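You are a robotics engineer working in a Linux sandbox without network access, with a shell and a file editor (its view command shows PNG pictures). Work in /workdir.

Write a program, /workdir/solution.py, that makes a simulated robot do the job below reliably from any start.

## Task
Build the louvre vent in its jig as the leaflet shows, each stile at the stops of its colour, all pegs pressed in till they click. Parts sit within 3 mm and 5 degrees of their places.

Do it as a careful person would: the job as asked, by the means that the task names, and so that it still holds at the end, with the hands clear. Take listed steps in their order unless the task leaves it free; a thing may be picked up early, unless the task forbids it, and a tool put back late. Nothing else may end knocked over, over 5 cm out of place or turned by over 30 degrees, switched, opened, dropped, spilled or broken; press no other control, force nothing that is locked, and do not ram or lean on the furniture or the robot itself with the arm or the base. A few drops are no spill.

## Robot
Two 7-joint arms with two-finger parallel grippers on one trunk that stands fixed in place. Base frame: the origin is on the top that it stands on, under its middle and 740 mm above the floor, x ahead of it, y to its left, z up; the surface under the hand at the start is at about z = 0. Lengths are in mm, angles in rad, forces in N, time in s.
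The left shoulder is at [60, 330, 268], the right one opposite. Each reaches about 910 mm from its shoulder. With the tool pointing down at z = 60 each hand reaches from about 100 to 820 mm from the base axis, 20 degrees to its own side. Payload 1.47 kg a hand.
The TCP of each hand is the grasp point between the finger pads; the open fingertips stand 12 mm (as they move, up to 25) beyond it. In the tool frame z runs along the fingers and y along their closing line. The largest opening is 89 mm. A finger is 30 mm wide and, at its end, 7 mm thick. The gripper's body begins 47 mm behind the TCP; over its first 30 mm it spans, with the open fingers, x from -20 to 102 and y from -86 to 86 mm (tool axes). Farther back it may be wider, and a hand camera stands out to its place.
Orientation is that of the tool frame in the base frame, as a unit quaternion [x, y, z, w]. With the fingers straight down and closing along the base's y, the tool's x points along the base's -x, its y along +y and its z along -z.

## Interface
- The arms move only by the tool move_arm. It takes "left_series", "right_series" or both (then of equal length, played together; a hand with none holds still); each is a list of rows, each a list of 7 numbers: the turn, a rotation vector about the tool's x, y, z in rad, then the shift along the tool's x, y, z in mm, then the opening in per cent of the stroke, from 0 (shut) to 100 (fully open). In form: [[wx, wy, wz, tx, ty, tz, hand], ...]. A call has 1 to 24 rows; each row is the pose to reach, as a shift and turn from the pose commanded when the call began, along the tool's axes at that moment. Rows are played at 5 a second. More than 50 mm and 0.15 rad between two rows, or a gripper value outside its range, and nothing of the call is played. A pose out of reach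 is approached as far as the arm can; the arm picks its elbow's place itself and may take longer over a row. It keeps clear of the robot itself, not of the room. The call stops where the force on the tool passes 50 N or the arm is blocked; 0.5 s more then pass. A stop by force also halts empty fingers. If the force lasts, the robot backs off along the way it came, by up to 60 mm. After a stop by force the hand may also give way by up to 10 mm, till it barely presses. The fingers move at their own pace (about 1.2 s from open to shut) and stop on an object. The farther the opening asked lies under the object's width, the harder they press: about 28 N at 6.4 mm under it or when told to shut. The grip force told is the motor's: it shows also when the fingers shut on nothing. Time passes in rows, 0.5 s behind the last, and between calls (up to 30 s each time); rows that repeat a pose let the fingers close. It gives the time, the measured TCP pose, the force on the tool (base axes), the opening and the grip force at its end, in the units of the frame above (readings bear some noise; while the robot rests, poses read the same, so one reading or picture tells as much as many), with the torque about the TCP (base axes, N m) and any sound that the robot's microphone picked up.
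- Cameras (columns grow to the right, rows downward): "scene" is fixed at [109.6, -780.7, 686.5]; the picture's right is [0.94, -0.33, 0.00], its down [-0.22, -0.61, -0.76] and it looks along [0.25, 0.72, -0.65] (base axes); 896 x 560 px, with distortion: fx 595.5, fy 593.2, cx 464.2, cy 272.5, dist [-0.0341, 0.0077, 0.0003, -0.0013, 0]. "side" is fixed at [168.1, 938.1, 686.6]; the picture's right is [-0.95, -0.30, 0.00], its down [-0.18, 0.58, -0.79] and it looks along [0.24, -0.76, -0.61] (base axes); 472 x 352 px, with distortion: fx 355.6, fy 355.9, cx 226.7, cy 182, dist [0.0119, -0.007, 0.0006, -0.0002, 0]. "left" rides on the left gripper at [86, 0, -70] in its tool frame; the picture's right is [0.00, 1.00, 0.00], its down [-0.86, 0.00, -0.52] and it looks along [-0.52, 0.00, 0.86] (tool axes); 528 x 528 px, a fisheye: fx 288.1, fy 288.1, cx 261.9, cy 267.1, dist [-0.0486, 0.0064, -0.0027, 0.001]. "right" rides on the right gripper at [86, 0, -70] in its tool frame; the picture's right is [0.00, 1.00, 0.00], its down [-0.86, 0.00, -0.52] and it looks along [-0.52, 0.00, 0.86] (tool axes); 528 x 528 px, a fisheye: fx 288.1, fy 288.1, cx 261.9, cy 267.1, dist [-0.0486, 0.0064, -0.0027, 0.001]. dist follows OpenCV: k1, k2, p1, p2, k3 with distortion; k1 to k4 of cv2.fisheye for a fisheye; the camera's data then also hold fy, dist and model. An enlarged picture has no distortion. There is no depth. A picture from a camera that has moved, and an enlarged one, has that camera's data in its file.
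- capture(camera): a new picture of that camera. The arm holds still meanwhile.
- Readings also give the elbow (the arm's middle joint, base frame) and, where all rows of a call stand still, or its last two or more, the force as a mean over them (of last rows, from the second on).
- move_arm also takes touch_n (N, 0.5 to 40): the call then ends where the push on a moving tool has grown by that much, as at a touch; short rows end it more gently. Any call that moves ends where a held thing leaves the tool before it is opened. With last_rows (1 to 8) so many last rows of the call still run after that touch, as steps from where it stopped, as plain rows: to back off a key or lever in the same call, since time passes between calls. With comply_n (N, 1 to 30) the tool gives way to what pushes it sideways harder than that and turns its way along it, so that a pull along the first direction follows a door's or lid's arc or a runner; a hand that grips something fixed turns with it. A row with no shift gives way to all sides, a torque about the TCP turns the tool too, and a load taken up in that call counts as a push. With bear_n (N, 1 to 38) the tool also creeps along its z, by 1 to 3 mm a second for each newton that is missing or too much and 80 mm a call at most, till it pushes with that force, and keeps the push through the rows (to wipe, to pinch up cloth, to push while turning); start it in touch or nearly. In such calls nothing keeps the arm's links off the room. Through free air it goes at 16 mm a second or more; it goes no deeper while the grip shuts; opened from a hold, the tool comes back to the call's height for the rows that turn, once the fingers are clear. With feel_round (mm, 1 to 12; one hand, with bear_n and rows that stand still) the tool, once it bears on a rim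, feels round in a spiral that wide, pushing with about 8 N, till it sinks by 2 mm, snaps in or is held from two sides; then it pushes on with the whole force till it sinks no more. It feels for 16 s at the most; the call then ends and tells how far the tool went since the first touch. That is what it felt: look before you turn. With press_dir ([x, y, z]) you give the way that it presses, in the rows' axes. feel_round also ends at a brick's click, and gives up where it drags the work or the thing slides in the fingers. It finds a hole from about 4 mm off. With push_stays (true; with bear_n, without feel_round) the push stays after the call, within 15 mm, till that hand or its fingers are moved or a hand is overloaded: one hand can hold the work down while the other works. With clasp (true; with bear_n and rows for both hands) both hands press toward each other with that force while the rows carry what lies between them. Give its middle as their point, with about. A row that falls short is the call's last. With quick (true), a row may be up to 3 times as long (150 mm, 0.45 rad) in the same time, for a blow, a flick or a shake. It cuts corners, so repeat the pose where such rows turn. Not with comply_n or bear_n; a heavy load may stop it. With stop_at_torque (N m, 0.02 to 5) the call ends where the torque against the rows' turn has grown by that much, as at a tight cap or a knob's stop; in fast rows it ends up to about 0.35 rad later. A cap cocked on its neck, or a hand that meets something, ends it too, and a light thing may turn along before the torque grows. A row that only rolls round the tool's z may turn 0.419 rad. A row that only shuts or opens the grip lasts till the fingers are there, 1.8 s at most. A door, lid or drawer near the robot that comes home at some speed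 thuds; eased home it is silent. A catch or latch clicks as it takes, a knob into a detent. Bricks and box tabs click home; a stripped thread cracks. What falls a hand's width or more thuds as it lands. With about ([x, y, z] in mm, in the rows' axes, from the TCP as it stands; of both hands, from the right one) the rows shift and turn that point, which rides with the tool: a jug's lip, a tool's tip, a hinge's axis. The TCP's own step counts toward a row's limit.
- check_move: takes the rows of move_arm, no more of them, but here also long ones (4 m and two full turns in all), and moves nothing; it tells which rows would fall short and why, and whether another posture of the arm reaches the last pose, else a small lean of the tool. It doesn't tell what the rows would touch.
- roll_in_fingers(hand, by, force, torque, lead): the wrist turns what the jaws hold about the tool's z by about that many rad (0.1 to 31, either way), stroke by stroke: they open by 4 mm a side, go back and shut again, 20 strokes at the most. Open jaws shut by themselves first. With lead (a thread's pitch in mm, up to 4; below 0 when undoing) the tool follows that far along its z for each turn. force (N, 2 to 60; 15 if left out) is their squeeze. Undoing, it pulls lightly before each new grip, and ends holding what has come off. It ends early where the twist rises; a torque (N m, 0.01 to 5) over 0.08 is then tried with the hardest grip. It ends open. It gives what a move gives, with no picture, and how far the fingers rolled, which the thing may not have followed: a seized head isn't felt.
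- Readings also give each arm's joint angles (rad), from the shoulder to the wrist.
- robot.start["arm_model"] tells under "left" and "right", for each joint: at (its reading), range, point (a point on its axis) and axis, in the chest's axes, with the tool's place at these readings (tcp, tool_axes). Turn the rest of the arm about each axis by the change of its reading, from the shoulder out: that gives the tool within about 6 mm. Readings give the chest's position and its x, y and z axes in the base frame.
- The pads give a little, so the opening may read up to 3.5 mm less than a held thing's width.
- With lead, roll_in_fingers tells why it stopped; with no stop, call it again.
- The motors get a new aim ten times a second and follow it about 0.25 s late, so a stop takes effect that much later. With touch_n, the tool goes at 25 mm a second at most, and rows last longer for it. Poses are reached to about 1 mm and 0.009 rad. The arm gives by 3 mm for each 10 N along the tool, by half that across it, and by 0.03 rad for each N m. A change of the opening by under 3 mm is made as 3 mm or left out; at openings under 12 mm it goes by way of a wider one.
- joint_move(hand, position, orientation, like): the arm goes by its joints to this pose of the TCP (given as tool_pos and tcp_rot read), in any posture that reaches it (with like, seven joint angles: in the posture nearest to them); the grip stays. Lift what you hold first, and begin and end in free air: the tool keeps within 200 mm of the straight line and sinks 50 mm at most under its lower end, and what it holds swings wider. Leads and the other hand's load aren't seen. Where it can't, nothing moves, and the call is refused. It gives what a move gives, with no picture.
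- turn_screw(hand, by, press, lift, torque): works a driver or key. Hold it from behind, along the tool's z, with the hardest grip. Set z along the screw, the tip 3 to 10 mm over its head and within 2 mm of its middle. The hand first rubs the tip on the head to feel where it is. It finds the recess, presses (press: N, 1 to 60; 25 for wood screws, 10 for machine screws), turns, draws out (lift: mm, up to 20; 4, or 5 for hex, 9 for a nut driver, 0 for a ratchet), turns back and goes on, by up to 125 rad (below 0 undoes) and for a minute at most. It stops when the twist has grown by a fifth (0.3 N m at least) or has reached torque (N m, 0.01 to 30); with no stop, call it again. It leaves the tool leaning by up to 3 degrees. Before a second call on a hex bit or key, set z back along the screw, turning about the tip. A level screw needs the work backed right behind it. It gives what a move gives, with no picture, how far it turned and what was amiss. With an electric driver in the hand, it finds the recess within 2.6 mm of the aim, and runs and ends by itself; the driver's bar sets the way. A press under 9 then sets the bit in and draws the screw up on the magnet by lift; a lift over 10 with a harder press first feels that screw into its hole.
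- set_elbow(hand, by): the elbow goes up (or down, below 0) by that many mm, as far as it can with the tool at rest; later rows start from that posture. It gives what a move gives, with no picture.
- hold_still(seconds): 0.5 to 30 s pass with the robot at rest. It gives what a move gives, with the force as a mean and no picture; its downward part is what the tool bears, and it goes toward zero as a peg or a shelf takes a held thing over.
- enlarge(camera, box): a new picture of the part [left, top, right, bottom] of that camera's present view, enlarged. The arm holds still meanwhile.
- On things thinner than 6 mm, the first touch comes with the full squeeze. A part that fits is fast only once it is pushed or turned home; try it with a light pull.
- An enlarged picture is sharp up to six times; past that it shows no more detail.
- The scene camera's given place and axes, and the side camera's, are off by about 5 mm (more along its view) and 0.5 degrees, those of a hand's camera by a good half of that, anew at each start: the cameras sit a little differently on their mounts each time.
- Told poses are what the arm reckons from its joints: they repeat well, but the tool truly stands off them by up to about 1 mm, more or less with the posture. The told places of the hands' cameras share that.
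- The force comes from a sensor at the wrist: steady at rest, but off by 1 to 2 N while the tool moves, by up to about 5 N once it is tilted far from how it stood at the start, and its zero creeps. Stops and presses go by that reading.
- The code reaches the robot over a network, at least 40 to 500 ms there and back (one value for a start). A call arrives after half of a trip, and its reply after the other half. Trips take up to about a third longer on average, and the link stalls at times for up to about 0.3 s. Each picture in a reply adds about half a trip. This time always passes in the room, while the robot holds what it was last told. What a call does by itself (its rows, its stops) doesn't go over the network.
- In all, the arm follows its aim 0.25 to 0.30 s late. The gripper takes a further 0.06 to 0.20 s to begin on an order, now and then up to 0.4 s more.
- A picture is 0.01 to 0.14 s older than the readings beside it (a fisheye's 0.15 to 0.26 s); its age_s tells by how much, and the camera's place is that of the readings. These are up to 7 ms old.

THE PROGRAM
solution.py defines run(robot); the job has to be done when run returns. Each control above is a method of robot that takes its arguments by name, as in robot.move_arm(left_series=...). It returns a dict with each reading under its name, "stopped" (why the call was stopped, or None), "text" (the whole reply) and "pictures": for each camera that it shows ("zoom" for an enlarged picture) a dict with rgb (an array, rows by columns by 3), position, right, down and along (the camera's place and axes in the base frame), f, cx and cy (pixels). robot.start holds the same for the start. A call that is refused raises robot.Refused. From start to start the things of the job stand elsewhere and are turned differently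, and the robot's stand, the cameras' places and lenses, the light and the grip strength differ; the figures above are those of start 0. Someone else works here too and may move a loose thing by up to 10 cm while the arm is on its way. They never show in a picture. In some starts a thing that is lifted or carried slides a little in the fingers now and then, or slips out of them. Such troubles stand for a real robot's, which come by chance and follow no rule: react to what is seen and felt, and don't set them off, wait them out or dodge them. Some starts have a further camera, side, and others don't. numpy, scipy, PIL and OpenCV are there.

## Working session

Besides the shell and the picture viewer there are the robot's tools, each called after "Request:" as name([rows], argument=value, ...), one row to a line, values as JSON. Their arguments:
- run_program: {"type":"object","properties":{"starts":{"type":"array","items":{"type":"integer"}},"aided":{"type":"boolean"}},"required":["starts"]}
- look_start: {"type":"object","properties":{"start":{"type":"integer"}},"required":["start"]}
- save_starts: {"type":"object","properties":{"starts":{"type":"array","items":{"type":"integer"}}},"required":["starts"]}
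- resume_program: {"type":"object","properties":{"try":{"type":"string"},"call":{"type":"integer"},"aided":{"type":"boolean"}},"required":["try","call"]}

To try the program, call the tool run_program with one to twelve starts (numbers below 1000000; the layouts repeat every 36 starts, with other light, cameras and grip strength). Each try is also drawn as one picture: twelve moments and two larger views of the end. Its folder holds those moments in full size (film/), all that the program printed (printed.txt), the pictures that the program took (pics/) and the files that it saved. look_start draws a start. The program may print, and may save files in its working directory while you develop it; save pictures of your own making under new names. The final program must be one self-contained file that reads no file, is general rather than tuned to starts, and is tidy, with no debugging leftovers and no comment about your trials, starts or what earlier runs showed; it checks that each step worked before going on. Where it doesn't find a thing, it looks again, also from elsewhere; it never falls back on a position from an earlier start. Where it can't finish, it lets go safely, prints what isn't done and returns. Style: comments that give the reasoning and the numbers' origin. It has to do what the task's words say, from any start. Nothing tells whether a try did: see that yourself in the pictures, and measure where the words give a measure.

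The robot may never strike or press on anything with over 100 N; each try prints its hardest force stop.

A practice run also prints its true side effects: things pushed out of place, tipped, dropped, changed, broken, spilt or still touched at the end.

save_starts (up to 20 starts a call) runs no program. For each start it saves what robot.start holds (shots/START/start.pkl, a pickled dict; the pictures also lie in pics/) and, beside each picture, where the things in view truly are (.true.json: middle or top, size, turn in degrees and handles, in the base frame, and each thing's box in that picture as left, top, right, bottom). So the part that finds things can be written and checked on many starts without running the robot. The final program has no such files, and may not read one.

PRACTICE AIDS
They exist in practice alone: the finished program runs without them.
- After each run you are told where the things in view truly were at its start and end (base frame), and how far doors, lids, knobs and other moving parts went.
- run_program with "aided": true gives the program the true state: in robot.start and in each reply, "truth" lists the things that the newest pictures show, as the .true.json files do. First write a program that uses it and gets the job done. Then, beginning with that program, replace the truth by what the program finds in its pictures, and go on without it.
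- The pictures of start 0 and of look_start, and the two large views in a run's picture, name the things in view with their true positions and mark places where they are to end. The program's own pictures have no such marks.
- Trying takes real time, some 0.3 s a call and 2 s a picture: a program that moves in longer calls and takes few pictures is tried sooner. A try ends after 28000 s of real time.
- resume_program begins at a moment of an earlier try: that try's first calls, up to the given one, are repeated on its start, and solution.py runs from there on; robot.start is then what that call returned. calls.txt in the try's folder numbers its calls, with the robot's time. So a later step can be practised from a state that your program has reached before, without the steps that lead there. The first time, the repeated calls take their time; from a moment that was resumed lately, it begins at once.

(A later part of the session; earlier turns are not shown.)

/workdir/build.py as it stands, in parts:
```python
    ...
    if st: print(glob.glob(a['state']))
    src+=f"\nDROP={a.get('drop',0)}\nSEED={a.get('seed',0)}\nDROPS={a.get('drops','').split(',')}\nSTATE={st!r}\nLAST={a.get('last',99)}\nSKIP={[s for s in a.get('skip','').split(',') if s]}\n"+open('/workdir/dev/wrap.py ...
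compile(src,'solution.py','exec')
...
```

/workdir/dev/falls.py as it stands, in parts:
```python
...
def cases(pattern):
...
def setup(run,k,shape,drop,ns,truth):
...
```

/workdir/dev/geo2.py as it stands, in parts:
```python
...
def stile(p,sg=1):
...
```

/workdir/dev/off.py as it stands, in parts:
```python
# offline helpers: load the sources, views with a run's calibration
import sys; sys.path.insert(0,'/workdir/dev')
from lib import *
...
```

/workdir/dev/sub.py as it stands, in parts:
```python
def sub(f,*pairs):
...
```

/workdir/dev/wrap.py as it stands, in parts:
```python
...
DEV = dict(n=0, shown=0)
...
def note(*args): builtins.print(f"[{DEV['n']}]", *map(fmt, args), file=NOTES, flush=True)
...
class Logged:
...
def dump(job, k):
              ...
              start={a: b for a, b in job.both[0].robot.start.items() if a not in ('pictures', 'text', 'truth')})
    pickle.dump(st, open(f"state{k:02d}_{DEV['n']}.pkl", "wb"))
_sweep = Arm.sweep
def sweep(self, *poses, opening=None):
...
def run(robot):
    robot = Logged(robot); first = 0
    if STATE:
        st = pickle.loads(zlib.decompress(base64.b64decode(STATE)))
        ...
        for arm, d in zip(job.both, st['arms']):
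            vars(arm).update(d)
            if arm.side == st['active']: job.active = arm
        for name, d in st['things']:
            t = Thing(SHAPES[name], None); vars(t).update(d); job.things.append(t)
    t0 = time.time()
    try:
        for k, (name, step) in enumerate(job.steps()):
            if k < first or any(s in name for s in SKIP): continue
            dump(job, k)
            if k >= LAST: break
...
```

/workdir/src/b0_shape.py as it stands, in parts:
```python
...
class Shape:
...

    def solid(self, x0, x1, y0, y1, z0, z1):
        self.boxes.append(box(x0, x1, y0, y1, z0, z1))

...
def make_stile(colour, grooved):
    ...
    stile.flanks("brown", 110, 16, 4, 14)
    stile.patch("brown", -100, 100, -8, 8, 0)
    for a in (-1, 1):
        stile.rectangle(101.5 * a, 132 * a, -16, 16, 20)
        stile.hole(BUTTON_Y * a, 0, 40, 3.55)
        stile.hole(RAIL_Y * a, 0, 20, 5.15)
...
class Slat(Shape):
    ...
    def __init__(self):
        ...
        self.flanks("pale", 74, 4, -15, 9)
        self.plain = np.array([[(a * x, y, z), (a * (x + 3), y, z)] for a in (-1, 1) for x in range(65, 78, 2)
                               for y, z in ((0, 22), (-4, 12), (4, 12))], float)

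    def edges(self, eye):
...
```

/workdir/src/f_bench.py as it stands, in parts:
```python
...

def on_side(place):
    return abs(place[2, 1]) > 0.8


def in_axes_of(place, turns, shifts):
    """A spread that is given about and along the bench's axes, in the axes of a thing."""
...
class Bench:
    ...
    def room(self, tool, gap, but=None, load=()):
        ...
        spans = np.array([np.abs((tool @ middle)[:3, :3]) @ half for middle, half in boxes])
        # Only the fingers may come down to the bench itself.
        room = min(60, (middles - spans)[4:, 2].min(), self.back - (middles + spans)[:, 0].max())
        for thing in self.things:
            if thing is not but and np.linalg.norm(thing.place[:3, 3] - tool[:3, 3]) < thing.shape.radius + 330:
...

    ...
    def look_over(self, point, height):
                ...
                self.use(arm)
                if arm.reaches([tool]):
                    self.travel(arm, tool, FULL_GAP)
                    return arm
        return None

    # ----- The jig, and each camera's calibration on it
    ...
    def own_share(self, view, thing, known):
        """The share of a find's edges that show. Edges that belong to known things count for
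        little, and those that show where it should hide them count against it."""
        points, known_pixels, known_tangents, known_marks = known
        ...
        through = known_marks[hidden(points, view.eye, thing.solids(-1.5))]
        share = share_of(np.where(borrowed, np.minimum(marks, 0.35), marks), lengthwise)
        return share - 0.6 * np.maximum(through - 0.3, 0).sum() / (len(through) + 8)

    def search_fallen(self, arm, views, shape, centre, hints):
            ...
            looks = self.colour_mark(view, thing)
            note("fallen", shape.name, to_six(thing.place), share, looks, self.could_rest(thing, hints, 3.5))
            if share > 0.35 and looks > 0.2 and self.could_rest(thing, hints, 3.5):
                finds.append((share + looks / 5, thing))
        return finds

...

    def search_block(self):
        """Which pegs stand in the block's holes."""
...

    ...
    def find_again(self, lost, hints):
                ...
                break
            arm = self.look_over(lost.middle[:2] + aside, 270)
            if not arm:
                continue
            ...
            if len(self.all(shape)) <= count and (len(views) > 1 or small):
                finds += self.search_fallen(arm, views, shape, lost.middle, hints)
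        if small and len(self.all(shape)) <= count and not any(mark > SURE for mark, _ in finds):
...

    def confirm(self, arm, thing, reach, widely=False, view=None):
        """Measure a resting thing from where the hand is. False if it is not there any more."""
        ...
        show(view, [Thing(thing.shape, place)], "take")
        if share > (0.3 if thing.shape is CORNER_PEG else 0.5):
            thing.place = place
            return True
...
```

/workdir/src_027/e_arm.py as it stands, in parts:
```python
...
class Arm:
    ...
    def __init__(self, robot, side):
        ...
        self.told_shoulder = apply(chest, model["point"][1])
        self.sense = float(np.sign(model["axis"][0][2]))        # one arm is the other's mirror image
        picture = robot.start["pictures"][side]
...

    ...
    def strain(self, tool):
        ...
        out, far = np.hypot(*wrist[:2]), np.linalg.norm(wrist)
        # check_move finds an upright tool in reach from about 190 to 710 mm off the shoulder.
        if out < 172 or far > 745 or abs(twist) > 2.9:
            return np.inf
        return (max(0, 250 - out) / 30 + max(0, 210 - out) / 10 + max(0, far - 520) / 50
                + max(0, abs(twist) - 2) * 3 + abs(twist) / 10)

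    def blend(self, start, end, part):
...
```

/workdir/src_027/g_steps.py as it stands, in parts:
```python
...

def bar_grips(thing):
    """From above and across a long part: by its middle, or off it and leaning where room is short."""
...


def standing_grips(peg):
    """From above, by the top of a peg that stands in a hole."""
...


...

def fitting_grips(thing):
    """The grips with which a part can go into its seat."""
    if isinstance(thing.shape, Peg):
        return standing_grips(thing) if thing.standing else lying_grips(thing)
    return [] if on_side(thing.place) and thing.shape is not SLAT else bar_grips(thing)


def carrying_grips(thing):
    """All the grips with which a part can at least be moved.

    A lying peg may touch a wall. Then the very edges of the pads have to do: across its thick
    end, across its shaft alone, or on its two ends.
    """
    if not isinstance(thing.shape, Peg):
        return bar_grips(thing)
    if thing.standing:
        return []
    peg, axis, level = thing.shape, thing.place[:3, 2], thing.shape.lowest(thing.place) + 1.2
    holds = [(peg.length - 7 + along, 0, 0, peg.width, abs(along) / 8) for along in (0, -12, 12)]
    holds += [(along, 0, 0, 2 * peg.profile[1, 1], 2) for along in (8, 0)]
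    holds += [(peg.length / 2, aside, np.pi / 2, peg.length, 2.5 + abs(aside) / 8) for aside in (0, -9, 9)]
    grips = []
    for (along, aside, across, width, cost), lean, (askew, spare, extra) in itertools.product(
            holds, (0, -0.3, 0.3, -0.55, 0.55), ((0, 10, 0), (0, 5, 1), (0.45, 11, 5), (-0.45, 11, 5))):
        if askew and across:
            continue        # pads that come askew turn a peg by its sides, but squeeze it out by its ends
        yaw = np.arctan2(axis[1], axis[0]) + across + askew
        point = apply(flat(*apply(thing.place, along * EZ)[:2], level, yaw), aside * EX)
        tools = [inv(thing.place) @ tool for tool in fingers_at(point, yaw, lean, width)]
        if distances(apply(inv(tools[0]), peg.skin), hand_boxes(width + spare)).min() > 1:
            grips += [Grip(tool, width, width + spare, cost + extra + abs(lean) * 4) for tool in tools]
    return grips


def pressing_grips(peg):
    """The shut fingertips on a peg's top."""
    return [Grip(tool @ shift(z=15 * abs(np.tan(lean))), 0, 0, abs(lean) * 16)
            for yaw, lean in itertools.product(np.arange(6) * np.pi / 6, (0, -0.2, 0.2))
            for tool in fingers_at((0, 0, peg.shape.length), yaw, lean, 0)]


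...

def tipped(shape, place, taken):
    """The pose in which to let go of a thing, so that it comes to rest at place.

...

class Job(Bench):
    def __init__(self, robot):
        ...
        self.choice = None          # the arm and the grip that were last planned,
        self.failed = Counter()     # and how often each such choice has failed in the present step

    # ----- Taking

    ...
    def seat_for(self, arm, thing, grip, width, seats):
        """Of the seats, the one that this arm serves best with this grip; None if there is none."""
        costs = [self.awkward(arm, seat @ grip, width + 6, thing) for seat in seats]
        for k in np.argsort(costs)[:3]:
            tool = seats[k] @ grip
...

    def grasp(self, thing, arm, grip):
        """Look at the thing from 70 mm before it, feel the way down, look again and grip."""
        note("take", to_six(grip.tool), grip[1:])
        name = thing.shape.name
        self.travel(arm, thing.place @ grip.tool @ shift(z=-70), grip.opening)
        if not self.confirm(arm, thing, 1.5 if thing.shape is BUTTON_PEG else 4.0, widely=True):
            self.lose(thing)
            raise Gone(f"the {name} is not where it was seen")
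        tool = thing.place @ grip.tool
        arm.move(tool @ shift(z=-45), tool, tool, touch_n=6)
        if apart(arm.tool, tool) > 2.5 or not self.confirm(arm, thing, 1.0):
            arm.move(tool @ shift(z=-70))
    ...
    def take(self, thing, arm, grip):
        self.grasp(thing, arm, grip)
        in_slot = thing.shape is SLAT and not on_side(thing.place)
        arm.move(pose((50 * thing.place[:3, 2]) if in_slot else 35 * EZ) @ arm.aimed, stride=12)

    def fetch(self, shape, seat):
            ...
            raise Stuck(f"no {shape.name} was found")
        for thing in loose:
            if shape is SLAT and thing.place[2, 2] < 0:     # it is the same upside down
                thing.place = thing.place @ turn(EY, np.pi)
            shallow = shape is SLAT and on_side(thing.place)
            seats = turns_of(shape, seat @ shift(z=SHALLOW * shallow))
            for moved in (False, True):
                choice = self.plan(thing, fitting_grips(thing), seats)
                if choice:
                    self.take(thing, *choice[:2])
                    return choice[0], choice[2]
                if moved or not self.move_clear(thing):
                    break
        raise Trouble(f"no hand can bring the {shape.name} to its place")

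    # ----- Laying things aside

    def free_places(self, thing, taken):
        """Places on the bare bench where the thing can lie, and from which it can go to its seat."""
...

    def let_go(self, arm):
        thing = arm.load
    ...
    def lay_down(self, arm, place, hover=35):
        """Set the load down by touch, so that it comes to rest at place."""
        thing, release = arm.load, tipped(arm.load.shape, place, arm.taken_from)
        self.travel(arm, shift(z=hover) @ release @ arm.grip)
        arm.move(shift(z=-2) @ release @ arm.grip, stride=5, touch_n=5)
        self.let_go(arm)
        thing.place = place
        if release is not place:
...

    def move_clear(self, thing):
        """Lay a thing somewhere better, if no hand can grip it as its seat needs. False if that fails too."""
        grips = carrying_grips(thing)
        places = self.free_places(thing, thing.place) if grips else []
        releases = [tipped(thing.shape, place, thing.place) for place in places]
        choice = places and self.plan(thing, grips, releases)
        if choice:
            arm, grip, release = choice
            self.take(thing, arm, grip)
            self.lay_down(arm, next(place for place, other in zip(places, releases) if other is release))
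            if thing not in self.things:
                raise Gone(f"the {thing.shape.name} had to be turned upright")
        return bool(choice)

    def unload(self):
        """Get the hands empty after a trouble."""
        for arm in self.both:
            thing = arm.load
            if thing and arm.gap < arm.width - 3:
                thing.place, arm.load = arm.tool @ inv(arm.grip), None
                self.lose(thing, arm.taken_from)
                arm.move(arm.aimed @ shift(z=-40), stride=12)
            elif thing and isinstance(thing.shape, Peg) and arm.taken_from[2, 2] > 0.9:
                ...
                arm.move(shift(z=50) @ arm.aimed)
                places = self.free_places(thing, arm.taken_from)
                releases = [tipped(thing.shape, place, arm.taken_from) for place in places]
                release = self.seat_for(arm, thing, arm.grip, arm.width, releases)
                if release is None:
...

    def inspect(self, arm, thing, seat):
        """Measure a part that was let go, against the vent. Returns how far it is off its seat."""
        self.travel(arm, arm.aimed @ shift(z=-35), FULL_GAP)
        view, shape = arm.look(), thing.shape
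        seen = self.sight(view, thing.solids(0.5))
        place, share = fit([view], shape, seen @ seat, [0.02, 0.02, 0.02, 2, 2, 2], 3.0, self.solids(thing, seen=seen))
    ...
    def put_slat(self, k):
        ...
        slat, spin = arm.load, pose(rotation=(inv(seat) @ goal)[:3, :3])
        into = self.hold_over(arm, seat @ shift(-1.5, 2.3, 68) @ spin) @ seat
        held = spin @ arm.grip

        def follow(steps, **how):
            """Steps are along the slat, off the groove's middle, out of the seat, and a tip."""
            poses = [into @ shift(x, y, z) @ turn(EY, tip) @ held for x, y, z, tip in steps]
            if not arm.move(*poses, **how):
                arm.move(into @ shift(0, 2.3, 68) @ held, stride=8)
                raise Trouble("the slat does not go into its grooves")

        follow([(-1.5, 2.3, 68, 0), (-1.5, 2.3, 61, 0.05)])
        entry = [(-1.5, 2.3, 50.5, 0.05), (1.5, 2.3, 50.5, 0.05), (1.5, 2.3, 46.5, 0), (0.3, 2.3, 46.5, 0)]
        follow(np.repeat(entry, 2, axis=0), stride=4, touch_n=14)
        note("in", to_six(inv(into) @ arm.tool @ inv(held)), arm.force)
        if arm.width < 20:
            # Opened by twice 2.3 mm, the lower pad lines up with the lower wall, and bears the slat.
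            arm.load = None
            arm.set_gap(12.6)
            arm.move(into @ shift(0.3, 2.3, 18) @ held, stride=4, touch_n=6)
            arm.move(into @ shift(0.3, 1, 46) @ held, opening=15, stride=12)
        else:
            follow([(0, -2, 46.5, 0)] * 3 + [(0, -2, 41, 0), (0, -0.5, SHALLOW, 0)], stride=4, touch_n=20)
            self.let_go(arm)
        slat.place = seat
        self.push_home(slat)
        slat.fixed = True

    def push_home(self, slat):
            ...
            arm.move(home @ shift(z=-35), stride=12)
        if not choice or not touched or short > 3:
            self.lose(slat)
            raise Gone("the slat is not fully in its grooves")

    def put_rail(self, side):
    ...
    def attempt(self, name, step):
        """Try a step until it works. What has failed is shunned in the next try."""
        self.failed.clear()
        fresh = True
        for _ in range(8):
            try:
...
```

View /tmp/m.png

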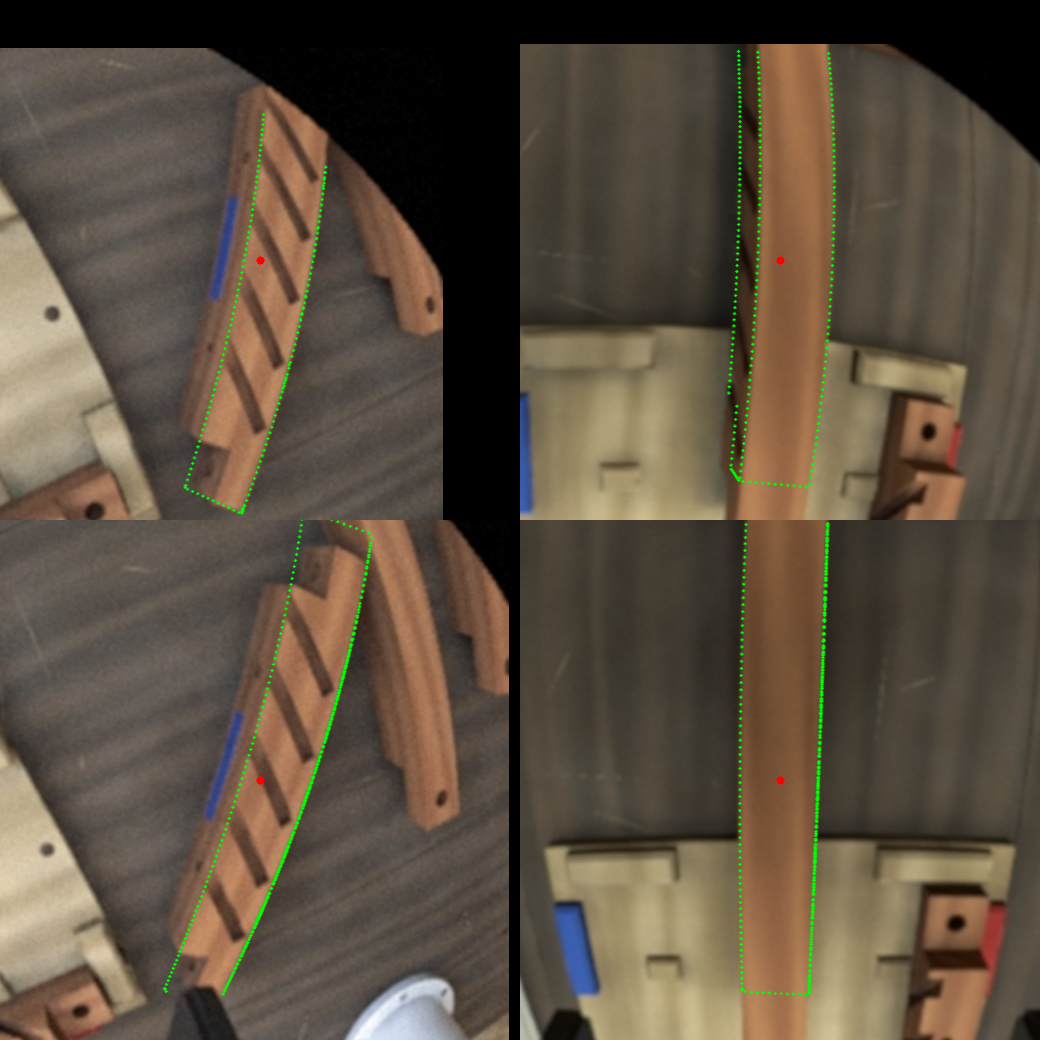

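```bash
cd /workdir; cat > /tmp/e4.py <<'EOF'
import sys; sys.path.insert(0,'/workdir/dev')
from sub import sub
sub('src/b0_shape.py',
'''    def solid(self, x0''','''    def plain_strip(self, x0, x1, y, z):
        pairs = [[(x, y, z), (x + 3, y, z)] for x in range(x0, x1 - 2, 2)]
        self.plain = np.vstack([self.plain, pairs])

    def solid(self, x0''',
'''        self.plain = np.array([[(a * x, y, z), (a * (x + 3), y, z)] for a in (-1, 1) for x in range(65, 78, 2)
                               for y, z in ((0, 22), (-4, 12), (4, 12))], float)
''','''        for x, (y, z) in itertools.product((-80, 65), ((0, 22), (-4, 12), (4, 12))):
            self.plain_strip(x, x + 15, y, z)
''',
'''    stile.patch("brown", -100, 100, -8, 8, 0)
''','''    stile.patch("brown", -100, 100, -8, 8, 0)
    stile.plain_strip(-45, 45, 0, 0)
    stile.plain_strip(-80, 80, -16 * grooved, 20)
''')
sub('src/e_arm.py',
'''        self.sense = float''','''        self.told_neighbour = apply(chest, robot.start["arm_model"]["left" if side == "right" else "right"]["point"][1])
        self.sense = float''',
'''        # check_move finds an upright tool in reach from about 190 to 710 mm off the shoulder.
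        if out < 172 or far > 745 or abs(twist) > 2.9:
            return np.inf
        return (max(0, 250 - out) / 30 + max(0, 210 - out) / 10 + max(0, far - 520) / 50
                + max(0, abs(twist) - 2) * 3 + abs(twist) / 10)
''','''        spot = apply(self.origin, wrist + self.shoulder)[:2]
        near = min(np.linalg.norm(spot - self.told_neighbour[:2]), np.linalg.norm(spot) + 70)
        # check_move finds an upright tool in reach from about 190 to 710 mm off the shoulder. It
        # keeps the wrist some 200 mm from the other shoulder, and 130 from the pole between them.
        if out < 172 or far > 745 or abs(twist) > 2.9 or near < 200:
            return np.inf
        return (max(0, 250 - out) / 30 + max(0, 210 - out) / 10 + max(0, far - 520) / 50
                + max(0, abs(twist) - 2) * 3 + abs(twist) / 10 + max(0, 290 - near) / 20)
''')
sub('src/f_bench.py',
'''        # Only the fingers may come down to the bench itself.
        room = min(60, (middles - spans)[4:, 2].min(), self.back - (middles + spans)[:, 0].max())
''','''        heights = (middles - spans)[:, 2]
        if heights[:4].min() < -1:      # the fingers may come down to the bench itself, within its error
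            return heights.min()
        room = min(60, heights[4:].min(), self.back - (middles + spans)[:, 0].max())
''',
'''                if arm.reaches([tool]):
                    self.travel(arm, tool, FULL_GAP)
                    return arm
''','''                if arm.reaches([tool]):
                    with contextlib.suppress(Trouble):      # a view from short of it will do
                        self.travel(arm, tool, FULL_GAP)
                    return arm
''',
'''def on_side(place):
    return abs(place[2, 1]) > 0.8


''','',
'''        return share - 0.6 * np.maximum(through - 0.3, 0).sum() / (len(through) + 8)
''','''        unseen = 1 - view.sees(apply(thing.place, thing.shape.body(1e4))).mean()
        return share - 0.6 * np.maximum(through - 0.3, 0).sum() / (len(through) + 8) - 0.4 * unseen
''',
'''        little, and those that show where it should hide them count against it."""''',
'''        little. Those that show where it should hide them count against it, as do ends out of sight."""''',
'''            arm = self.look_over(lost.middle[:2] + aside, 270)
''','''            centre = max([(0.6, lost), *finds], key=lambda find: find[0])[1].middle
            arm = self.look_over(centre[:2] + aside, 270)
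''',
'''self.search_fallen(arm, views, shape, lost.middle, hints)''','''self.search_fallen(arm, views, shape, centre, hints)''',
'''    def confirm(self, arm, thing, reach, widely=False, view=None):''','''    def confirm(self, arm, thing, reach, widely=False, view=None, least=0.5):''',
'''        if share > (0.3 if thing.shape is CORNER_PEG else 0.5):
''','''        # A pale peg hardly stands out from its block, nor a fallen part from the vent.
        if share > min(least, 0.3 if thing.shape is CORNER_PEG else 0.4 if thing.views else 1):
''')
s=open('/workdir/src/g_steps.py').read()
def cut(a,b): return s[s.index(a):s.index(b)]
sub('src/g_steps.py',
cut('def bar_grips(','def standing_grips('),'''def bar_grips(shape, face, depths=(1,)):
    """Onto one face of a long part and across it: by its middle, or off it and leaning where room
    is short. depths are shares of the depth that the fingertips should have below that face."""
    top = pose(shape.middle, np.array([EX, np.cross(face, EX), face]).T)
    _, width, height = np.ptp(apply(inv(top), shape.body(1e4)), axis=0)
    # That depth, the play round the part when the fingers open, and how far from its middle it can be held.
    depth, play, furthest = {RED_STILE: (22, 14, 60), BLUE_STILE: (22, 14, 60), RAIL: (13, 14, 45),
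                             BEAD: (10.2, 14, 75), SLAT: (20, 8.5, 40)}[shape]
    if face[2] < 0.5:       # so little that the lower finger clears the bench when the part is tipped
        depth, play, furthest = (6.4, 12, 66) if shape is SLAT and face[1] else (9, 14, furthest)
    back = 12 * (width < 10)        # so that the camera looks along a slat's top edge, not at its end face
    grips = []
    for along, lean, spare, share in itertools.product(np.linspace(-furthest, furthest, 5), (0, -0.25, 0.25), (play, 5), depths):
        cost = abs(along) / 30 + abs(lean) * 8 + 3 * (spare < play) + 6 * (1 - share)
        grips += [Grip(top @ tool @ shift(-back), width, width + spare, cost)
                  for tool in fingers_at((along, 0, height / 2 - share * depth), 0, lean, width)]
    return grips


''',
cut('def fitting_grips(','def pressing_grips('),'''def fitting_grips(thing):
    """The grips with which a part can go into its seat."""
    if isinstance(thing.shape, Peg):
        return standing_grips(thing) if thing.standing else lying_grips(thing)
    face = upward(thing.place)
    return bar_grips(thing.shape, face) if face[2] > 0 or (face[1] and thing.shape is SLAT) else []


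def rescue_grips(thing):
    """Grips that only move a lying peg. It may touch a wall; then the very edges of the pads
    have to do: across its thick end, across its shaft alone, or on its two ends."""
    peg, axis, level = thing.shape, thing.place[:3, 2], thing.shape.lowest(thing.place) + 1.2
    heights = np.linspace(0, peg.length, 40)
    sides = np.outer(np.interp(heights, *peg.profile.T), unit(np.cross(thing.place[2, :3], EZ)))
    waist = np.vstack([np.outer(heights, EZ) + a * sides for a in (-1, 1)])     # its outline from above
    holds = [(peg.length - 7 + along, 0, 0, peg.width, abs(along) / 8) for along in (0, -12, 12)]
    holds += [(along, 0, 0, 2 * peg.profile[1, 1], 2) for along in (16, 8, 0, -5)]
    holds += [(peg.length / 2, aside, np.pi / 2, peg.length, 2.5 + abs(aside) / 8) for aside in (0, -9, 9, -13, 13)]
    grips = []
    for (along, aside, across, width, cost), lean, (askew, spare, extra) in itertools.product(
            holds, (0, -0.3, 0.3, -0.55, 0.55), ((0, 10, 0), (0, 5, 1), (0.45, 11, 5), (-0.45, 11, 5))):
        if askew and across:
            continue        # pads that come askew turn a peg by its sides, but squeeze it out by its ends
        yaw = np.arctan2(axis[1], axis[0]) + across + askew
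        point = apply(flat(*apply(thing.place, along * EZ)[:2], level, yaw), aside * EX)
        tools = [inv(thing.place) @ tool for tool in fingers_at(point, yaw, lean, width)]
        x, y, z = apply(inv(tools[0]), waist).T
        between = y[(np.abs(x) < 14) & (z < fingertip(width) - 1)]
        if (len(between) > 7 and np.ptp(between) > width - 1.5
                and distances(apply(inv(tools[0]), peg.skin), hand_boxes(width + spare)).min() > 1):
            grips += [Grip(tool, width, width + spare, cost + extra + abs(lean) * 4) for tool in tools]
    return grips


def face_of(tool):
    """The face of a long part that a grip comes onto."""
    k = 1 + np.abs(tool[1:3, 2]).argmax()
    return -np.eye(3)[k] * np.sign(tool[k, 2])


''',
cut('def tipped(','class Job('),'''def tipped(shape, place, face):
    """The pose in which to let go of a thing that is held by this face, so that it comes to rest at place.

    If that face has to end at the side, the thing is stood on its far lower edge, just past its
    balance, and topples.
    """
    face = place[:3, :3] @ face
    if isinstance(shape, Peg) or face[2] > 0.5:
        return place
    corners = apply(place, shape.body(1e4))
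    pivot = corners[np.argmin(corners @ (face + EZ))]
    # A rail balances at 0.6 rad, a stile at 0.7, a slat at 1.4.
    return pose(pivot) @ turn(np.cross(face, EZ), 0.8 if shape is SLAT else 0.52) @ pose(-pivot) @ place


''',
'''        self.failed = Counter()     # and how often each such choice has failed in the present step
''','''        self.failed = Counter()     # and how often each such choice has failed in the present step
        self.dead_ends = []         # places from which no hand could bring the present part to its seat
''',
'''        if apart(arm.tool, tool) > 2.5 or not self.confirm(arm, thing, 1.0):''','''        if apart(arm.tool, tool) > 2.5 or not self.confirm(arm, thing, 1.0, least=0.3):''',
'''        in_slot = thing.shape is SLAT and not on_side(thing.place)
''','''        in_slot = thing.shape is SLAT and grip.width < 10
''',
'''            shallow = shape is SLAT and on_side(thing.place)
            seats = turns_of(shape, seat @ shift(z=SHALLOW * shallow))
            for moved in (False, True):
                choice''','''            for moved in (False, True):
                shallow = shape is SLAT and upward(thing.place)[1] != 0
                choice''',
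'''self.plan(thing, fitting_grips(thing), seats)
''','''self.plan(thing, fitting_grips(thing), turns_of(shape, seat @ shift(z=SHALLOW * shallow)))
''',
'''                if moved or not self.move_clear(thing):
''','''                self.dead_ends.append(thing.middle)
                if moved or not self.move_clear(thing):
''',
cut('    def free_places(','    def let_go('),'''    def free_places(self, thing, taken, face):
        """Places on the bare bench where the thing can lie, and from which it can go to its seat,
        the best first. A peg stays as it lay; a long part turns by a quarter at most."""
        shape, rest = thing.shape, np.eye(4)
        if isinstance(shape, Peg):
            rest = turn(np.cross(taken[:3, 2], taken[:3, 2] * (1, 1, 0))) @ pose(rotation=taken[:3, :3])
        elif shape is SLAT or face[2] < 0:
            rest = turn(EX, np.pi / 2 * (face[1] or 1))
        rest = shift(*-apply(rest, shape.middle)[:2], -shape.lowest(rest)) @ rest
        grips = fitting_grips(Thing(shape, rest)) or bar_grips(shape, EZ)
        grips = [grip for grip in grips if grip.cost == min(other.cost for other in grips)]
        others = [one for other in self.things if other is not thing for one in other.solids()]
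        others += [(pose(end), np.zeros(3)) for end in self.dead_ends]
        spots = np.array(list(itertools.product(range(-160, 121, 40), range(-440, 441, 40), [10])), float)
        clear = np.minimum(distances(spots, others) - min(shape.radius, 60), 50) - np.linalg.norm(spots, axis=1) / 20
        seats, options, places = turns_of(shape, self.seat), [], []
        for arm, grip in itertools.product(self.arms, grips):
            seating = min(self.awkward(arm, seat @ grip.tool, grip.width + 6, thing) for seat in seats)
            for spot, yaw in itertools.product(spots[np.argsort(-clear)[:36]], np.arange(8) * np.pi / 4):
                place = flat(*spot[:2], 0, yaw) @ rest
                cost = min(seating, 10) + arm.strain(place @ grip.tool) + apart(place, thing.place) / 150
                options.append((cost, len(options), place, grip))
        for cost, _, place, grip in sorted(options):
            if cost == np.inf or len(places) == 24:
                break
            if (sum(apart(place, other) < 30 for other in places) < 5
                    and distances(apply(place, shape.body(10)), others).min() > 20
                    and self.room(place @ grip.tool, grip.opening, thing) > 12):
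                places.append(place)
        return places

''',
'''tipped(arm.load.shape, place, arm.taken_from)''','''tipped(arm.load.shape, place, face_of(arm.grip))''',
cut('    def move_clear(','    def unload('),'''    def move_clear(self, thing):
        """Lay a thing somewhere better, if no hand can grip it as its seat needs. False if that fails too."""
        shape = thing.shape
        if isinstance(shape, Peg):
            holds = [] if thing.standing else [(EZ, rescue_grips(thing))]
        else:
            faces = sorted((EY, -EY, EZ, -EZ), key=lambda face: -thing.place[2, :3] @ face)
            holds = [(face, bar_grips(shape, face, (1, 0.65, 0.4))) for face in faces if thing.place[2, :3] @ face > 0.45]
        for face, grips in holds:
            places = self.free_places(thing, thing.place, face)
            releases = [tipped(shape, place, face) for place in places]
            choice = places and self.plan(thing, grips, releases)
            if choice:
                arm, grip, release = choice
                self.take(thing, arm, grip)
                self.lay_down(arm, next(place for place, other in zip(places, releases) if other is release))
                if thing not in self.things:
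                    raise Gone(f"the {shape.name} had to be turned over")
                return True
        return False

''',
'''                places = self.free_places(thing, arm.taken_from)
                releases = [tipped(thing.shape, place, arm.taken_from) for place in places]
''','''                places = self.free_places(thing, arm.taken_from, face_of(arm.grip))
                releases = [tipped(thing.shape, place, face_of(arm.grip)) for place in places]
''',
'''        costs = [self.awkward(arm, seat @ grip, width + 6, thing) for seat in seats]
''','''        costs = [self.awkward(arm, seat @ grip, width + 6, thing) + k / 100 for k, seat in enumerate(seats)]
''',
cut('        into = self.hold_over(arm, seat @ shift(-1.5, 2.3, 68)','        if arm.width < 20:\n'),'''
        def follow(steps, **how):
            """Steps are along the slat, off the groove's middle, out of the seat, and a tip."""
            return arm.move(*[into @ shift(x, y, z) @ turn(EY, tip) @ held for x, y, z, tip in steps], **how)

        entry = [(-1.5, 2.3, 50.5, 0.05), (1.5, 2.3, 50.5, 0.05), (1.5, 2.3, 46.5, 0), (0.3, 2.3, 46.5, 0)]
        for _ in range(3):
            into = self.hold_over(arm, seat @ shift(-1.5, 2.3, 68) @ spin) @ seat
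            held = spin @ arm.grip
            follow([(-1.5, 2.3, 68, 0), (-1.5, 2.3, 61, 0.05)])
            # In the mouths it hangs free. An end that stands on a stile pushes back with 5 N and more.
            entered = follow(np.repeat(entry, 2, axis=0), stride=4, touch_n=14) and abs(arm.force @ arm.told[:3, 2]) < 4
            note("in", to_six(inv(into) @ arm.tool @ inv(held)), arm.force, entered)
            if entered and (arm.width < 20 or follow([(0, -2, 46.5, 0)] * 3 + [(0, -2, 41, 0), (0, -0.5, SHALLOW, 0)],
                                                     stride=4, touch_n=20)):
                break
            follow([(0, 2.3, 68, 0)], stride=8)
        else:
            raise Trouble("the slat does not go into its grooves")
''',
'''            follow([(0, -2, 46.5, 0)] * 3 + [(0, -2, 41, 0), (0, -0.5, SHALLOW, 0)], stride=4, touch_n=20)
            self.let_go(arm)
''','''            self.let_go(arm)
''',
'''        if not choice or not touched or short > 3:
            self.lose(slat)
            raise Gone("the slat is not fully in its grooves")
''','''        if not choice or not touched or short > 3 or self.inspect(arm, Thing(SLAT, slat.place), slat.place, slat) > 5:
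            self.lose(slat)
            raise Gone("the slat is not fully in its grooves")
''',
'''        self.failed.clear()
''','''        self.failed.clear()
        self.dead_ends.clear()
''')
sub('src/g_steps.py',
'''    def inspect(self, arm, thing, seat):
        """Measure a part that was let go, against the vent. Returns how far it is off its seat."""
        self.travel(arm, arm.aimed @ shift(z=-35), FULL_GAP)
''','''    def inspect(self, arm, thing, seat):
        """Measure a part that was let go, against the vent. Returns how far it is off its seat."""
        # The camera is moved off the plane of a slat, to see one of its faces.
        self.travel(arm, shift(z=45 * (thing.shape is SLAT)) @ arm.aimed @ shift(z=-35), FULL_GAP)
''',
'''        if not choice or not touched or short > 3 or self.inspect(arm, Thing(SLAT, slat.place), slat.place, slat) > 5:
''','''        if not choice or not touched or short > 3 or self.inspect(arm, slat, slat.place) > 5:
''',
'''        self.push_home(slat)
        slat.fixed = True
''','''        self.push_home(slat)
        slat.place, slat.fixed = seat, True     # the grooves place it better than a picture does
''')
sub('dev/wrap.py','''            vars(arm).update(d)
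''','''            vars(arm).update(d)
''')
EOF
python3 /tmp/e4.py; grep -n "on_side\|carrying_grips" src/*.py; cat > dev/t6.py <<'EOF'
from falls import *
import off, multiprocessing
def one(i):
    c=CASES[i]; job,views,new=setup(*c); t=time.time(); off.__dict__['note']=lambda *a: None
    f=f'/tmp/fall_{c[0]}_{c[1]}.pkl'
    if not os.path.exists(f):
        finds=[x for j in range(1,min(len(views),3)) for x in job.search_fallen(None,views[j-1:j+1],c[2],c[3][:3,3],[])]
        pickle.dump([(m,x.place) for m,x in finds],open(f,'wb'))
    finds=pickle.load(open(f,'rb'))
    if not finds: return f"{i} none"
    mark,place=max(finds,key=lambda f:f[0]); thing=Thing(c[2],place); job.things.append(thing); k=c[1]; t=time.time()
    if c[2] is SLAT:
        ends=[apply(s.place,((k-8)*36+19,0,40)) for s in job.all(RED_STILE)+job.all(BLUE_STILE)]
        seat=pose((ends[0]+ends[1])/2)@turn(EX,np.pi/4)@shift(z=22-49.5)
    else: seat={4:flat(-91,0,12,-np.pi/2),5:flat(91,0,12,-np.pi/2),11:shift(0,-117,12),12:shift(0,117,12),21:flat(-91,0,52,-np.pi/2)}[k]
    for o in job.all(c[2],False):
        if o is not thing: o.fixed=True
    ev=[]
    def take(th,arm,grip): ev.append(f"{arm.side} w{grip.width:.0f} c{grip.cost:.1f}"); arm.load,arm.grip=th,grip.tool
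    def lay(arm,place):
        th=arm.load; arm.load=None; th.place=place; ev.append(f"lay {th.middle.round()} up{upward(place)}")
    job.take,job.lay_down=take,lay
    for _ in range(3):
        try: job.fetch(c[2],seat); break
        except Trouble as e: ev.append(str(e)[:12])
    return f"{i} {c[2].name} {mark:.2f} d{np.linalg.norm(apply(place,c[2].middle)-new):.0f} {ev} {time.time()-t:.0f}s"
CASES=list(cases(sys.argv[2] if len(sys.argv)>2 else '027_*'))
if __name__=='__main__':
    cv2.setNumThreads(1)
    sel=[int(x) for x in sys.argv[1].split(',')] if len(sys.argv)>1 and sys.argv[1]!='all' else [i for i in range(len(CASES)) if i!=11]
    with multiprocessing.Pool(2) as p:
        for o in p.imap(one,sel): print(o,flush=True)
EOF
cd dev; OMP_NUM_THREADS=1 python3 t6.py
```

```text
0 red stile 0.70 d3 ['no hand can ', 'no hand can ', 'no hand can '] 14s
1 slat 0.93 d2 ['left w44 c3.1'] 2s
2 slat 1.00 d2 ['left w44 c0.0'] 1s
3 rail 1.08 d1 ['right w30 c0.0'] 1s
4 rail 1.07 d1 ['right w30 c0.0'] 0s
5 blue stile 0.86 d17 ['no hand can ', 'no hand can ', 'no hand can '] 25s
6 slat 1.08 d3 ['left w44 c3.1'] 4s
7 slat 0.86 d2 ['left w44 c0.0'] 2s
8 blue stile 0.86 d1 ['no hand can ', 'no hand can ', 'no hand can '] 13s
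9 slat 0.89 d2 ['no hand can ', 'no hand can ', 'no hand can '] 23s
10 red stile 0.71 d2 ['left w40 c2.0', 'lay [-120. -200.   20.] up[0. 0. 1.]', 'right w32 c1.0'] 27s
12 slat 0.99 d1 ['left w44 c1.1'] 0s
13 rail 0.95 d1 ['right w30 c0.0'] 1s
14 slat 1.01 d2 ['left w44 c0.0'] 3s
15 slat 1.03 d2 ['left w44 c0.0'] 3s
16 cover bead 0.99 d1 ['left w32 c2.5'] 0s
17 slat 0.94 d1 ['right w8 c0.0'] 0s
18 rail 0.95 d2 ['right w30 c0.0'] 0s
19 blue stile 0.99 d2 ['right w32 c0.0'] 0s
20 slat 0.94 d2 ['left w44 c6.1'] 2s
21 red stile 0.84 d1 ['left w32 c0.0'] 0s
22 slat 0.78 d1 ['left w44 c0.0'] 1s
Still running in the background as job /tmp/bash_jobs.1000/f5aedac90a21 (pid 7197).
```

```bash
cd /workdir/dev; sleep 45; tail -5 /tmp/bash_jobs.1000/f5aedac90a21/stdout; cat > t7.py <<'EOF'
from falls import *
CASES=list(cases('027_*'))
for i in map(int,sys.argv[1].split(',')):
    c=CASES[i]; job,views,new=setup(*c); finds=sorted(pickle.load(open(f'/tmp/fall_{c[0]}_{c[1]}.pkl','rb')),key=lambda f:-f[0])
    for m,p in finds[:4]: print(i,round(m,2),f6(p),upward(p),apply(p,c[2].middle),new)
    thing=Thing(c[2],finds[0][1]); job.things.append(thing); job.seat=flat(-91,0,12,-np.pi/2) if c[2] is not SLAT else shift(0,60,30)@turn(EX,np.pi/4)
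    for face in (EY,-EY,EZ,-EZ):
        if thing.place[2,:3]@face>0.45:
            g=bar_grips(c[2],face,(1,0.65,0.4)); r=np.array([job.room(thing.place@x.tool,x.opening,thing) for x in g]); s=np.array([min(a.strain(thing.place@x.tool) for a in job.arms) for x in g])
            places=job.free_places(thing,thing.place,face); rel=[tipped(c[2],p,face) for p in places]
            print(face,thing.place[2,:3]@face,'room ok',(r>0.5).sum(),'both',((r>0.5)&(s<99)).sum(),'max',r.max(),'places',len(places), [round(job.room(x@g[0].tool,g[0].width+6,thing),1) for x in rel[:6]])
EOF
python3 t7.py 0,5,8,9
```

```text
23 slat 0.78 d1 ['no hand can ', 'no hand can ', 'no hand can '] 41s
24 red stile 0.92 d1 ['right w40 c0.0', 'lay [  80. -440.   20.] up[0. 0. 1.]', 'right w32 c0.0'] 6s
25 rail 1.00 d1 ['right w30 c0.0'] 1s
26 red stile 0.86 d3 ['left w32 c0.0'] 0s
27 rail 0.95 d3 ['right w40 c0.0', 'lay [  40. -400.   20.] up[0. 0. 1.]', 'right w30 c0.0'] 2s
0 0.7 <[-163.7   52.6   -5.5] [-43.5 -72.   50.1]> [-0. -0. -1.] [-41.4 -69.7  30.4] [-43.9 -70.   32.1]
0 0.65 <[ 34.2 111.2 101.9] [-53.8 -85.9  34.3]> [0. 1. 0.] [-42.1 -69.7  32.8] [-43.9 -70.   32.1]
0 0.65 <[ 34.2 111.2 101.9] [-53.8 -85.9  34.3]> [0. 1. 0.] [-42.1 -69.7  32.7] [-43.9 -70.   32.1]
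0 0.65 <[ 34.2 111.2 101.9] [-53.8 -85.9  34.3]> [0. 1. 0.] [-42.1 -69.7  32.7] [-43.9 -70.   32.1]
[-0. -0. -1.] 0.9882681262936422 room ok 180 both 180 max 33.1314003025552 places 0 []
5 0.86 <[ -53.1 -154.8   51.9] [  -4.  -254.3   48.9]> [-0. -0. -1.] [ -10.3 -264.2   32.7] [ -15.2 -260.    16.6]
5 0.83 <[ -53.2 -154.    51.3] [  16.  -271.5   47.8]> [-0. -0. -1.] [   9.4 -281.3   31.7] [ -15.2 -260.    16.6]
5 0.78 <[-87.4  30.6 -30.3] [ -27.6 -276.2   16.9]> [-0. -1. -0.] [ -15.1 -260.6   16.5] [ -15.2 -260.    16.6]
5 0.78 <[-87.4  30.6 -30.3] [ -27.6 -276.2   16.9]> [-0. -1. -0.] [ -15.1 -260.6   16.5] [ -15.2 -260.    16.6]
[-0. -1. -0.] 0.5867385142088459 room ok 44 both 0 max 18.77592227867139 places 24 [np.float64(-10.3), np.float64(5.5), np.float64(-3.3), np.float64(5.5), np.float64(-10.3), np.float64(5.5)]
[-0. -0. -1.] 0.8078900505633776 room ok 180 both 180 max 52.17180261076418 places 0 []
8 0.86 <[-125.6 -122.1   -2.3] [  -3.2 -189.1   49.1]> [-0. -0. -1.] [  -4.  -187.5   29.2] [  -3.6 -187.9   28.7]
8 0.86 <[-123.7  127.3    6. ] [  -3.2 -189.    49.2]> [-0. -0. -1.] [  -3.6 -187.4   29.2] [  -3.6 -187.9   28.7]
8 0.86 <[-123.7  127.3    6. ] [  -3.2 -189.    49.2]> [-0. -0. -1.] [  -3.6 -187.4   29.2] [  -3.6 -187.9   28.7]
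8 0.85 <[-123.8  127.3    5.9] [  -3.3 -188.7   48.9]> [-0. -0. -1.] [  -3.7 -187.2   29. ] [  -3.6 -187.9   28.7]
[-0. -0. -1.] 0.9962047193731656 room ok 180 both 180 max 60.0 places 0 []
9 0.89 <[57.9  4.5  8.4] [-76.7 171.1  13.2]> [0. 1. 0.] [-76.7 171.1  13.2] [-76.8 170.1  14.8]
9 0.89 <[57.9  4.5  8.4] [-76.7 171.1  13.2]> [0. 1. 0.] [-76.7 171.1  13.2] [-76.8 170.1  14.8]
9 0.89 <[57.9  4.5  8.4] [-76.7 171.1  13.2]> [0. 1. 0.] [-76.7 171.1  13.2] [-76.8 170.1  14.8]
9 0.46 <[118.5   8.7   6.4] [-78.  174.9  35.7]> [0. 1. 0.] [-78.  174.9  35.7] [-76.8 170.1  14.8]
[0. 1. 0.] 0.8480454371460486 room ok 0 both 0 max -1.526009335436516 places 24 [np.float64(27.5), np.float64(39.3), np.float64(23.6), np.float64(36.7), np.float64(31.6), np.float64(40.4)]
[0. 0. 1.] 0.5299190414652575 room ok 0 both 0 max -3.642187469151544 places 24 [np.float64(12.7), np.float64(-3.1), np.float64(19.1), np.float64(-5.8), np.float64(12.7), np.float64(-0.1)]
```

```bash
cd /workdir; cat > /tmp/e5.py <<'EOF'
import sys; sys.path.insert(0,'/workdir/dev')
from sub import sub
sub('src/f_bench.py',
'''        share = share_of(np.where(borrowed, np.minimum(marks, 0.35), marks), lengthwise)
''','''        share = share_of(np.where(borrowed, np.minimum(marks, 0.35), marks), lengthwise)
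        share *= 1 - 0.4 * overshoot(view, thing.shape, thing.place, self.solids(thing))
''',
'''                finds.append((share + looks / 5, thing))
''','''                finds.append((share + looks / 5 - 0.15 * self.would_topple(thing), thing))
''',
'''            note("fallen", shape.name, to_six(thing.place), share, looks, self.could_rest(thing, hints, 3.5))
''','''            note("fallen", shape.name, to_six(thing.place), share, looks, self.could_rest(thing, hints, 3.5), self.would_topple(thing))
''',
'''    def search_block(self):''','''    def would_topple(self, thing):
        """Whether the thing's middle lies clearly outside the points that may bear it."""
        points = apply(thing.place, thing.shape.skin)
        heights = np.minimum(points[:, 2], distances(points, self.solids(thing)))
        feet = points[heights < max(heights.min(), 0) + 3.5, :2].astype(np.float32)
        return cv2.pointPolygonTest(cv2.convexHull(feet), thing.middle[:2].tolist(), True) < -4

    def search_block(self):''')
sub('src/g_steps.py',
'''or bar_grips(shape, EZ)
''','''or bar_grips(shape, upward(rest))
''',
'''        raise Trouble(f"no hand can bring the {shape.name} to its place")
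''','''        for thing in loose:
            self.drag_clear(thing)
        raise Trouble(f"no hand can bring the {shape.name} to its place")
''',
'''    def unload(self):''','''    def drag_clear(self, thing):
        """Where no grip fits round a thing, the shut fingertips bear on it and draw it into the open."""
        shape, small = thing.shape, isinstance(thing.shape, Peg)
        axis = thing.place[:3, :3] @ shape.axis
        yaw, body = np.arctan2(axis[1], axis[0]), apply(thing.place, shape.body(8.0))
        others = [one for other in self.things if other is not thing for one in other.solids()]
        ways, least = [], min(distances(body, others).min(), 2) - 2.5
        for bearing, far in itertools.product(yaw + np.arange(16) * np.pi / 8, (30, 60, 100, 140, 180)):
            way = far * np.array([np.cos(bearing), np.sin(bearing), 0])
            if distances(np.vstack([body + part * way for part in np.linspace(0, 1, far // 8)]), others).min() > least:
                clear = distances((body + way) * (1, 1, 0) + 3 * EZ, others).min()
                ways.append((far / 20 - min(clear, 18), len(ways), way))
        spots = [apply(thing.place, (shape.length - 9) * EZ) + shape.width / 2 * EZ] if small else [
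            np.r_[thing.middle[:2], thing.top] + along * axis for along in (0, -35, 35)]
        grips = [Grip(inv(thing.place) @ tool, 0, 0, k + abs(lean) * 8) for k, spot in enumerate(spots)
                 for lean in (0, -0.4, 0.4) for tool in fingers_at(spot, yaw, lean, 0)]
        for _, _, way in sorted(ways)[:6] if abs(axis[2]) < 0.6 else ():
            choice = self.plan(thing, grips, [pose(way) @ thing.place])
            if choice:
                arm, grip, _ = choice
                self.approach(thing, arm, grip)
                tool = thing.place @ grip.tool
                if not arm.move(shift(z=20) @ tool, shift(z=-5) @ tool, stride=8, touch_n=3):
                    arm.move(arm.aimed, pose(way) @ arm.aimed, stride=np.linalg.norm(way) / 20, bear_n=4)
                    thing.place = pose(way) @ thing.place
                note("drag", way, to_six(inv(tool) @ arm.tool), arm.force)
                arm.move(shift(z=50) @ arm.aimed, stride=12)
                self.lose(thing)
                raise Gone(f"the {shape.name} had to be drawn into the open")

    def unload(self):''',
'''    def grasp(self, thing, arm, grip):
        """Look at the thing from 70 mm before it, feel the way down, look again and grip."""
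        note("take", to_six(grip.tool), grip[1:])
        name = thing.shape.name
        self.travel(arm, thing.place @ grip.tool @ shift(z=-70), grip.opening)
        if not self.confirm(arm, thing, 1.5 if thing.shape is BUTTON_PEG else 4.0, widely=True):
            self.lose(thing)
            raise Gone(f"the {name} is not where it was seen")
        tool = thing.place @ grip.tool
''','''    def approach(self, thing, arm, grip):
        """Go to 70 mm before a thing, and measure it from there."""
        note("take", to_six(grip.tool), grip[1:])
        self.travel(arm, thing.place @ grip.tool @ shift(z=-70), grip.opening)
        if not self.confirm(arm, thing, 1.5 if thing.shape is BUTTON_PEG else 4.0, widely=True):
            self.lose(thing)
            raise Gone(f"the {thing.shape.name} is not where it was seen")

    def grasp(self, thing, arm, grip):
        """Feel the way down round a thing, look again and grip."""
        self.approach(thing, arm, grip)
        name, tool = thing.shape.name, thing.place @ grip.tool
''')
sub('dev/wrap.py',
'''            t = Thing(SHAPES[name], None); vars(t).update(d); job.things.append(t)
''','''            t = Thing(SHAPES[name], None); vars(t).update(d); job.things.append(t)
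        if 'lost' in st:
            job.lost = [(Thing(SHAPES[name], place), hints) for name, place, hints in st['lost']]
            for arm in job.both:
                arm.read(real); arm.aim, arm.trust, arm.opening = arm.told, 0, arm.gap
''',
'''    robot = Logged(robot); first = 0
''','''    robot = Logged(robot); first = 0; real = robot.start
''',
'''    pickle.dump(st, open(f"state{k:02d}_{DEV['n']}.pkl", "wb"))
''','''    if job.lost: st['lost'] = [(t.shape.name, t.place, h) for t, h in job.lost]
    DEV['k'] = k
    pickle.dump(st, open(f"{'lost' if job.lost else 'state'}{k:02d}_{DEV['n']}.pkl", "wb"))
_fetch = Job.fetch
def fetch(self, shape, seat):
    if self.lost: dump(self, DEV['k'])
    return _fetch(self, shape, seat)
Job.fetch = fetch
''')
EOF
python3 /tmp/e5.py; cat > dev/mklost.py <<'EOF'
from falls import *
CASES=list(cases('027_*'))
for i in map(int,sys.argv[1].split(',')):
    c=CASES[i]; job,views,new=setup(*c); st=state(c[0],f'{c[1]:02d}')
    st['things']=[(t.shape.name,{a:b for a,b in vars(t).items() if a not in('shape','views')}) for t in job.things]
    st['lost']=[(c[2].name,c[3],[])]; st['n']=c[4][0][0]; st['active']=c[4][0][1]
    pickle.dump(st,open(f'/tmp/lost{i}.pkl','wb')); print(i,c[0],'step',c[1],'call',st['n'])
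EOF
cd dev; python3 mklost.py 23,9,8,10; rm /tmp/fall_027_start1_4.pkl /tmp/fall_027_start10_5.pkl; OMP_NUM_THREADS=1 python3 t6.py 0,5,8; cd ..; python3 build.py state=/tmp/lost23.pkl last=11
```

```text
23 027_start7 step 10 call 357
9 027_start11 step 6 call 200
8 027_start11 step 5 call 144
10 027_start3 step 4 call 127
['/tmp/lost23.pkl']multiprocessing.pool.RemoteTraceback: 
"""
Traceback (most recent call last):
  File "/workdir/src/e_arm.py", line 111, in can_follow
    return "fall short" not in self.robot.check_move(**self.rows(path))["text"]
                               ^^^^^^^^^^^^^^^^^^^^^
AttributeError: 'R' object has no attribute 'check_move'

During handling of the above exception, another exception occurred:

Traceback (most recent call last):
  File "/workdir/dev/t6.py", line 24, in one
    try: job.fetch(c[2],seat); break
         ~~~~~~~~~^^^^^^^^^^^
  File "/workdir/src/g_steps.py", line 258, in fetch
    self.drag_clear(thing)
    ~~~~~~~~~~~~~~~^^^^^^^
  File "/workdir/src/g_steps.py", line 352, in drag_clear
    self.approach(thing, arm, grip)
    ~~~~~~~~~~~~~^^^^^^^^^^^^^^^^^^
  File "/workdir/src/g_steps.py", line 206, in approach
    self.travel(arm, thing.place @ grip.tool @ shift(z=-70), grip.opening)
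    ~~~~~~~~~~~^^^^^^^^^^^^^^^^^^^^^^^^^^^^^^^^^^^^^^^^^^^^^^^^^^^^^^^^^^^
  File "/workdir/src/f_bench.py", line 156, in travel
    way = next(filter(arm.can_follow, itertools.chain([first], routes)), first)
  File "/workdir/src/e_arm.py", line 112, in can_follow
    except self.robot.Refused:
           ^^^^^^^^^^^^^^^^^^
AttributeError: 'R' object has no attribute 'Refused'
"""

The above exception was the direct cause of the following exception:

Traceback (most recent call last):
  File "/workdir/dev/t6.py", line 32, in <module>
    for o in p.imap(one,sel): print(o,flush=True)
             ~~~~~~^^^^^^^^^
AttributeError: 'R' object has no attribute 'Refused'
```

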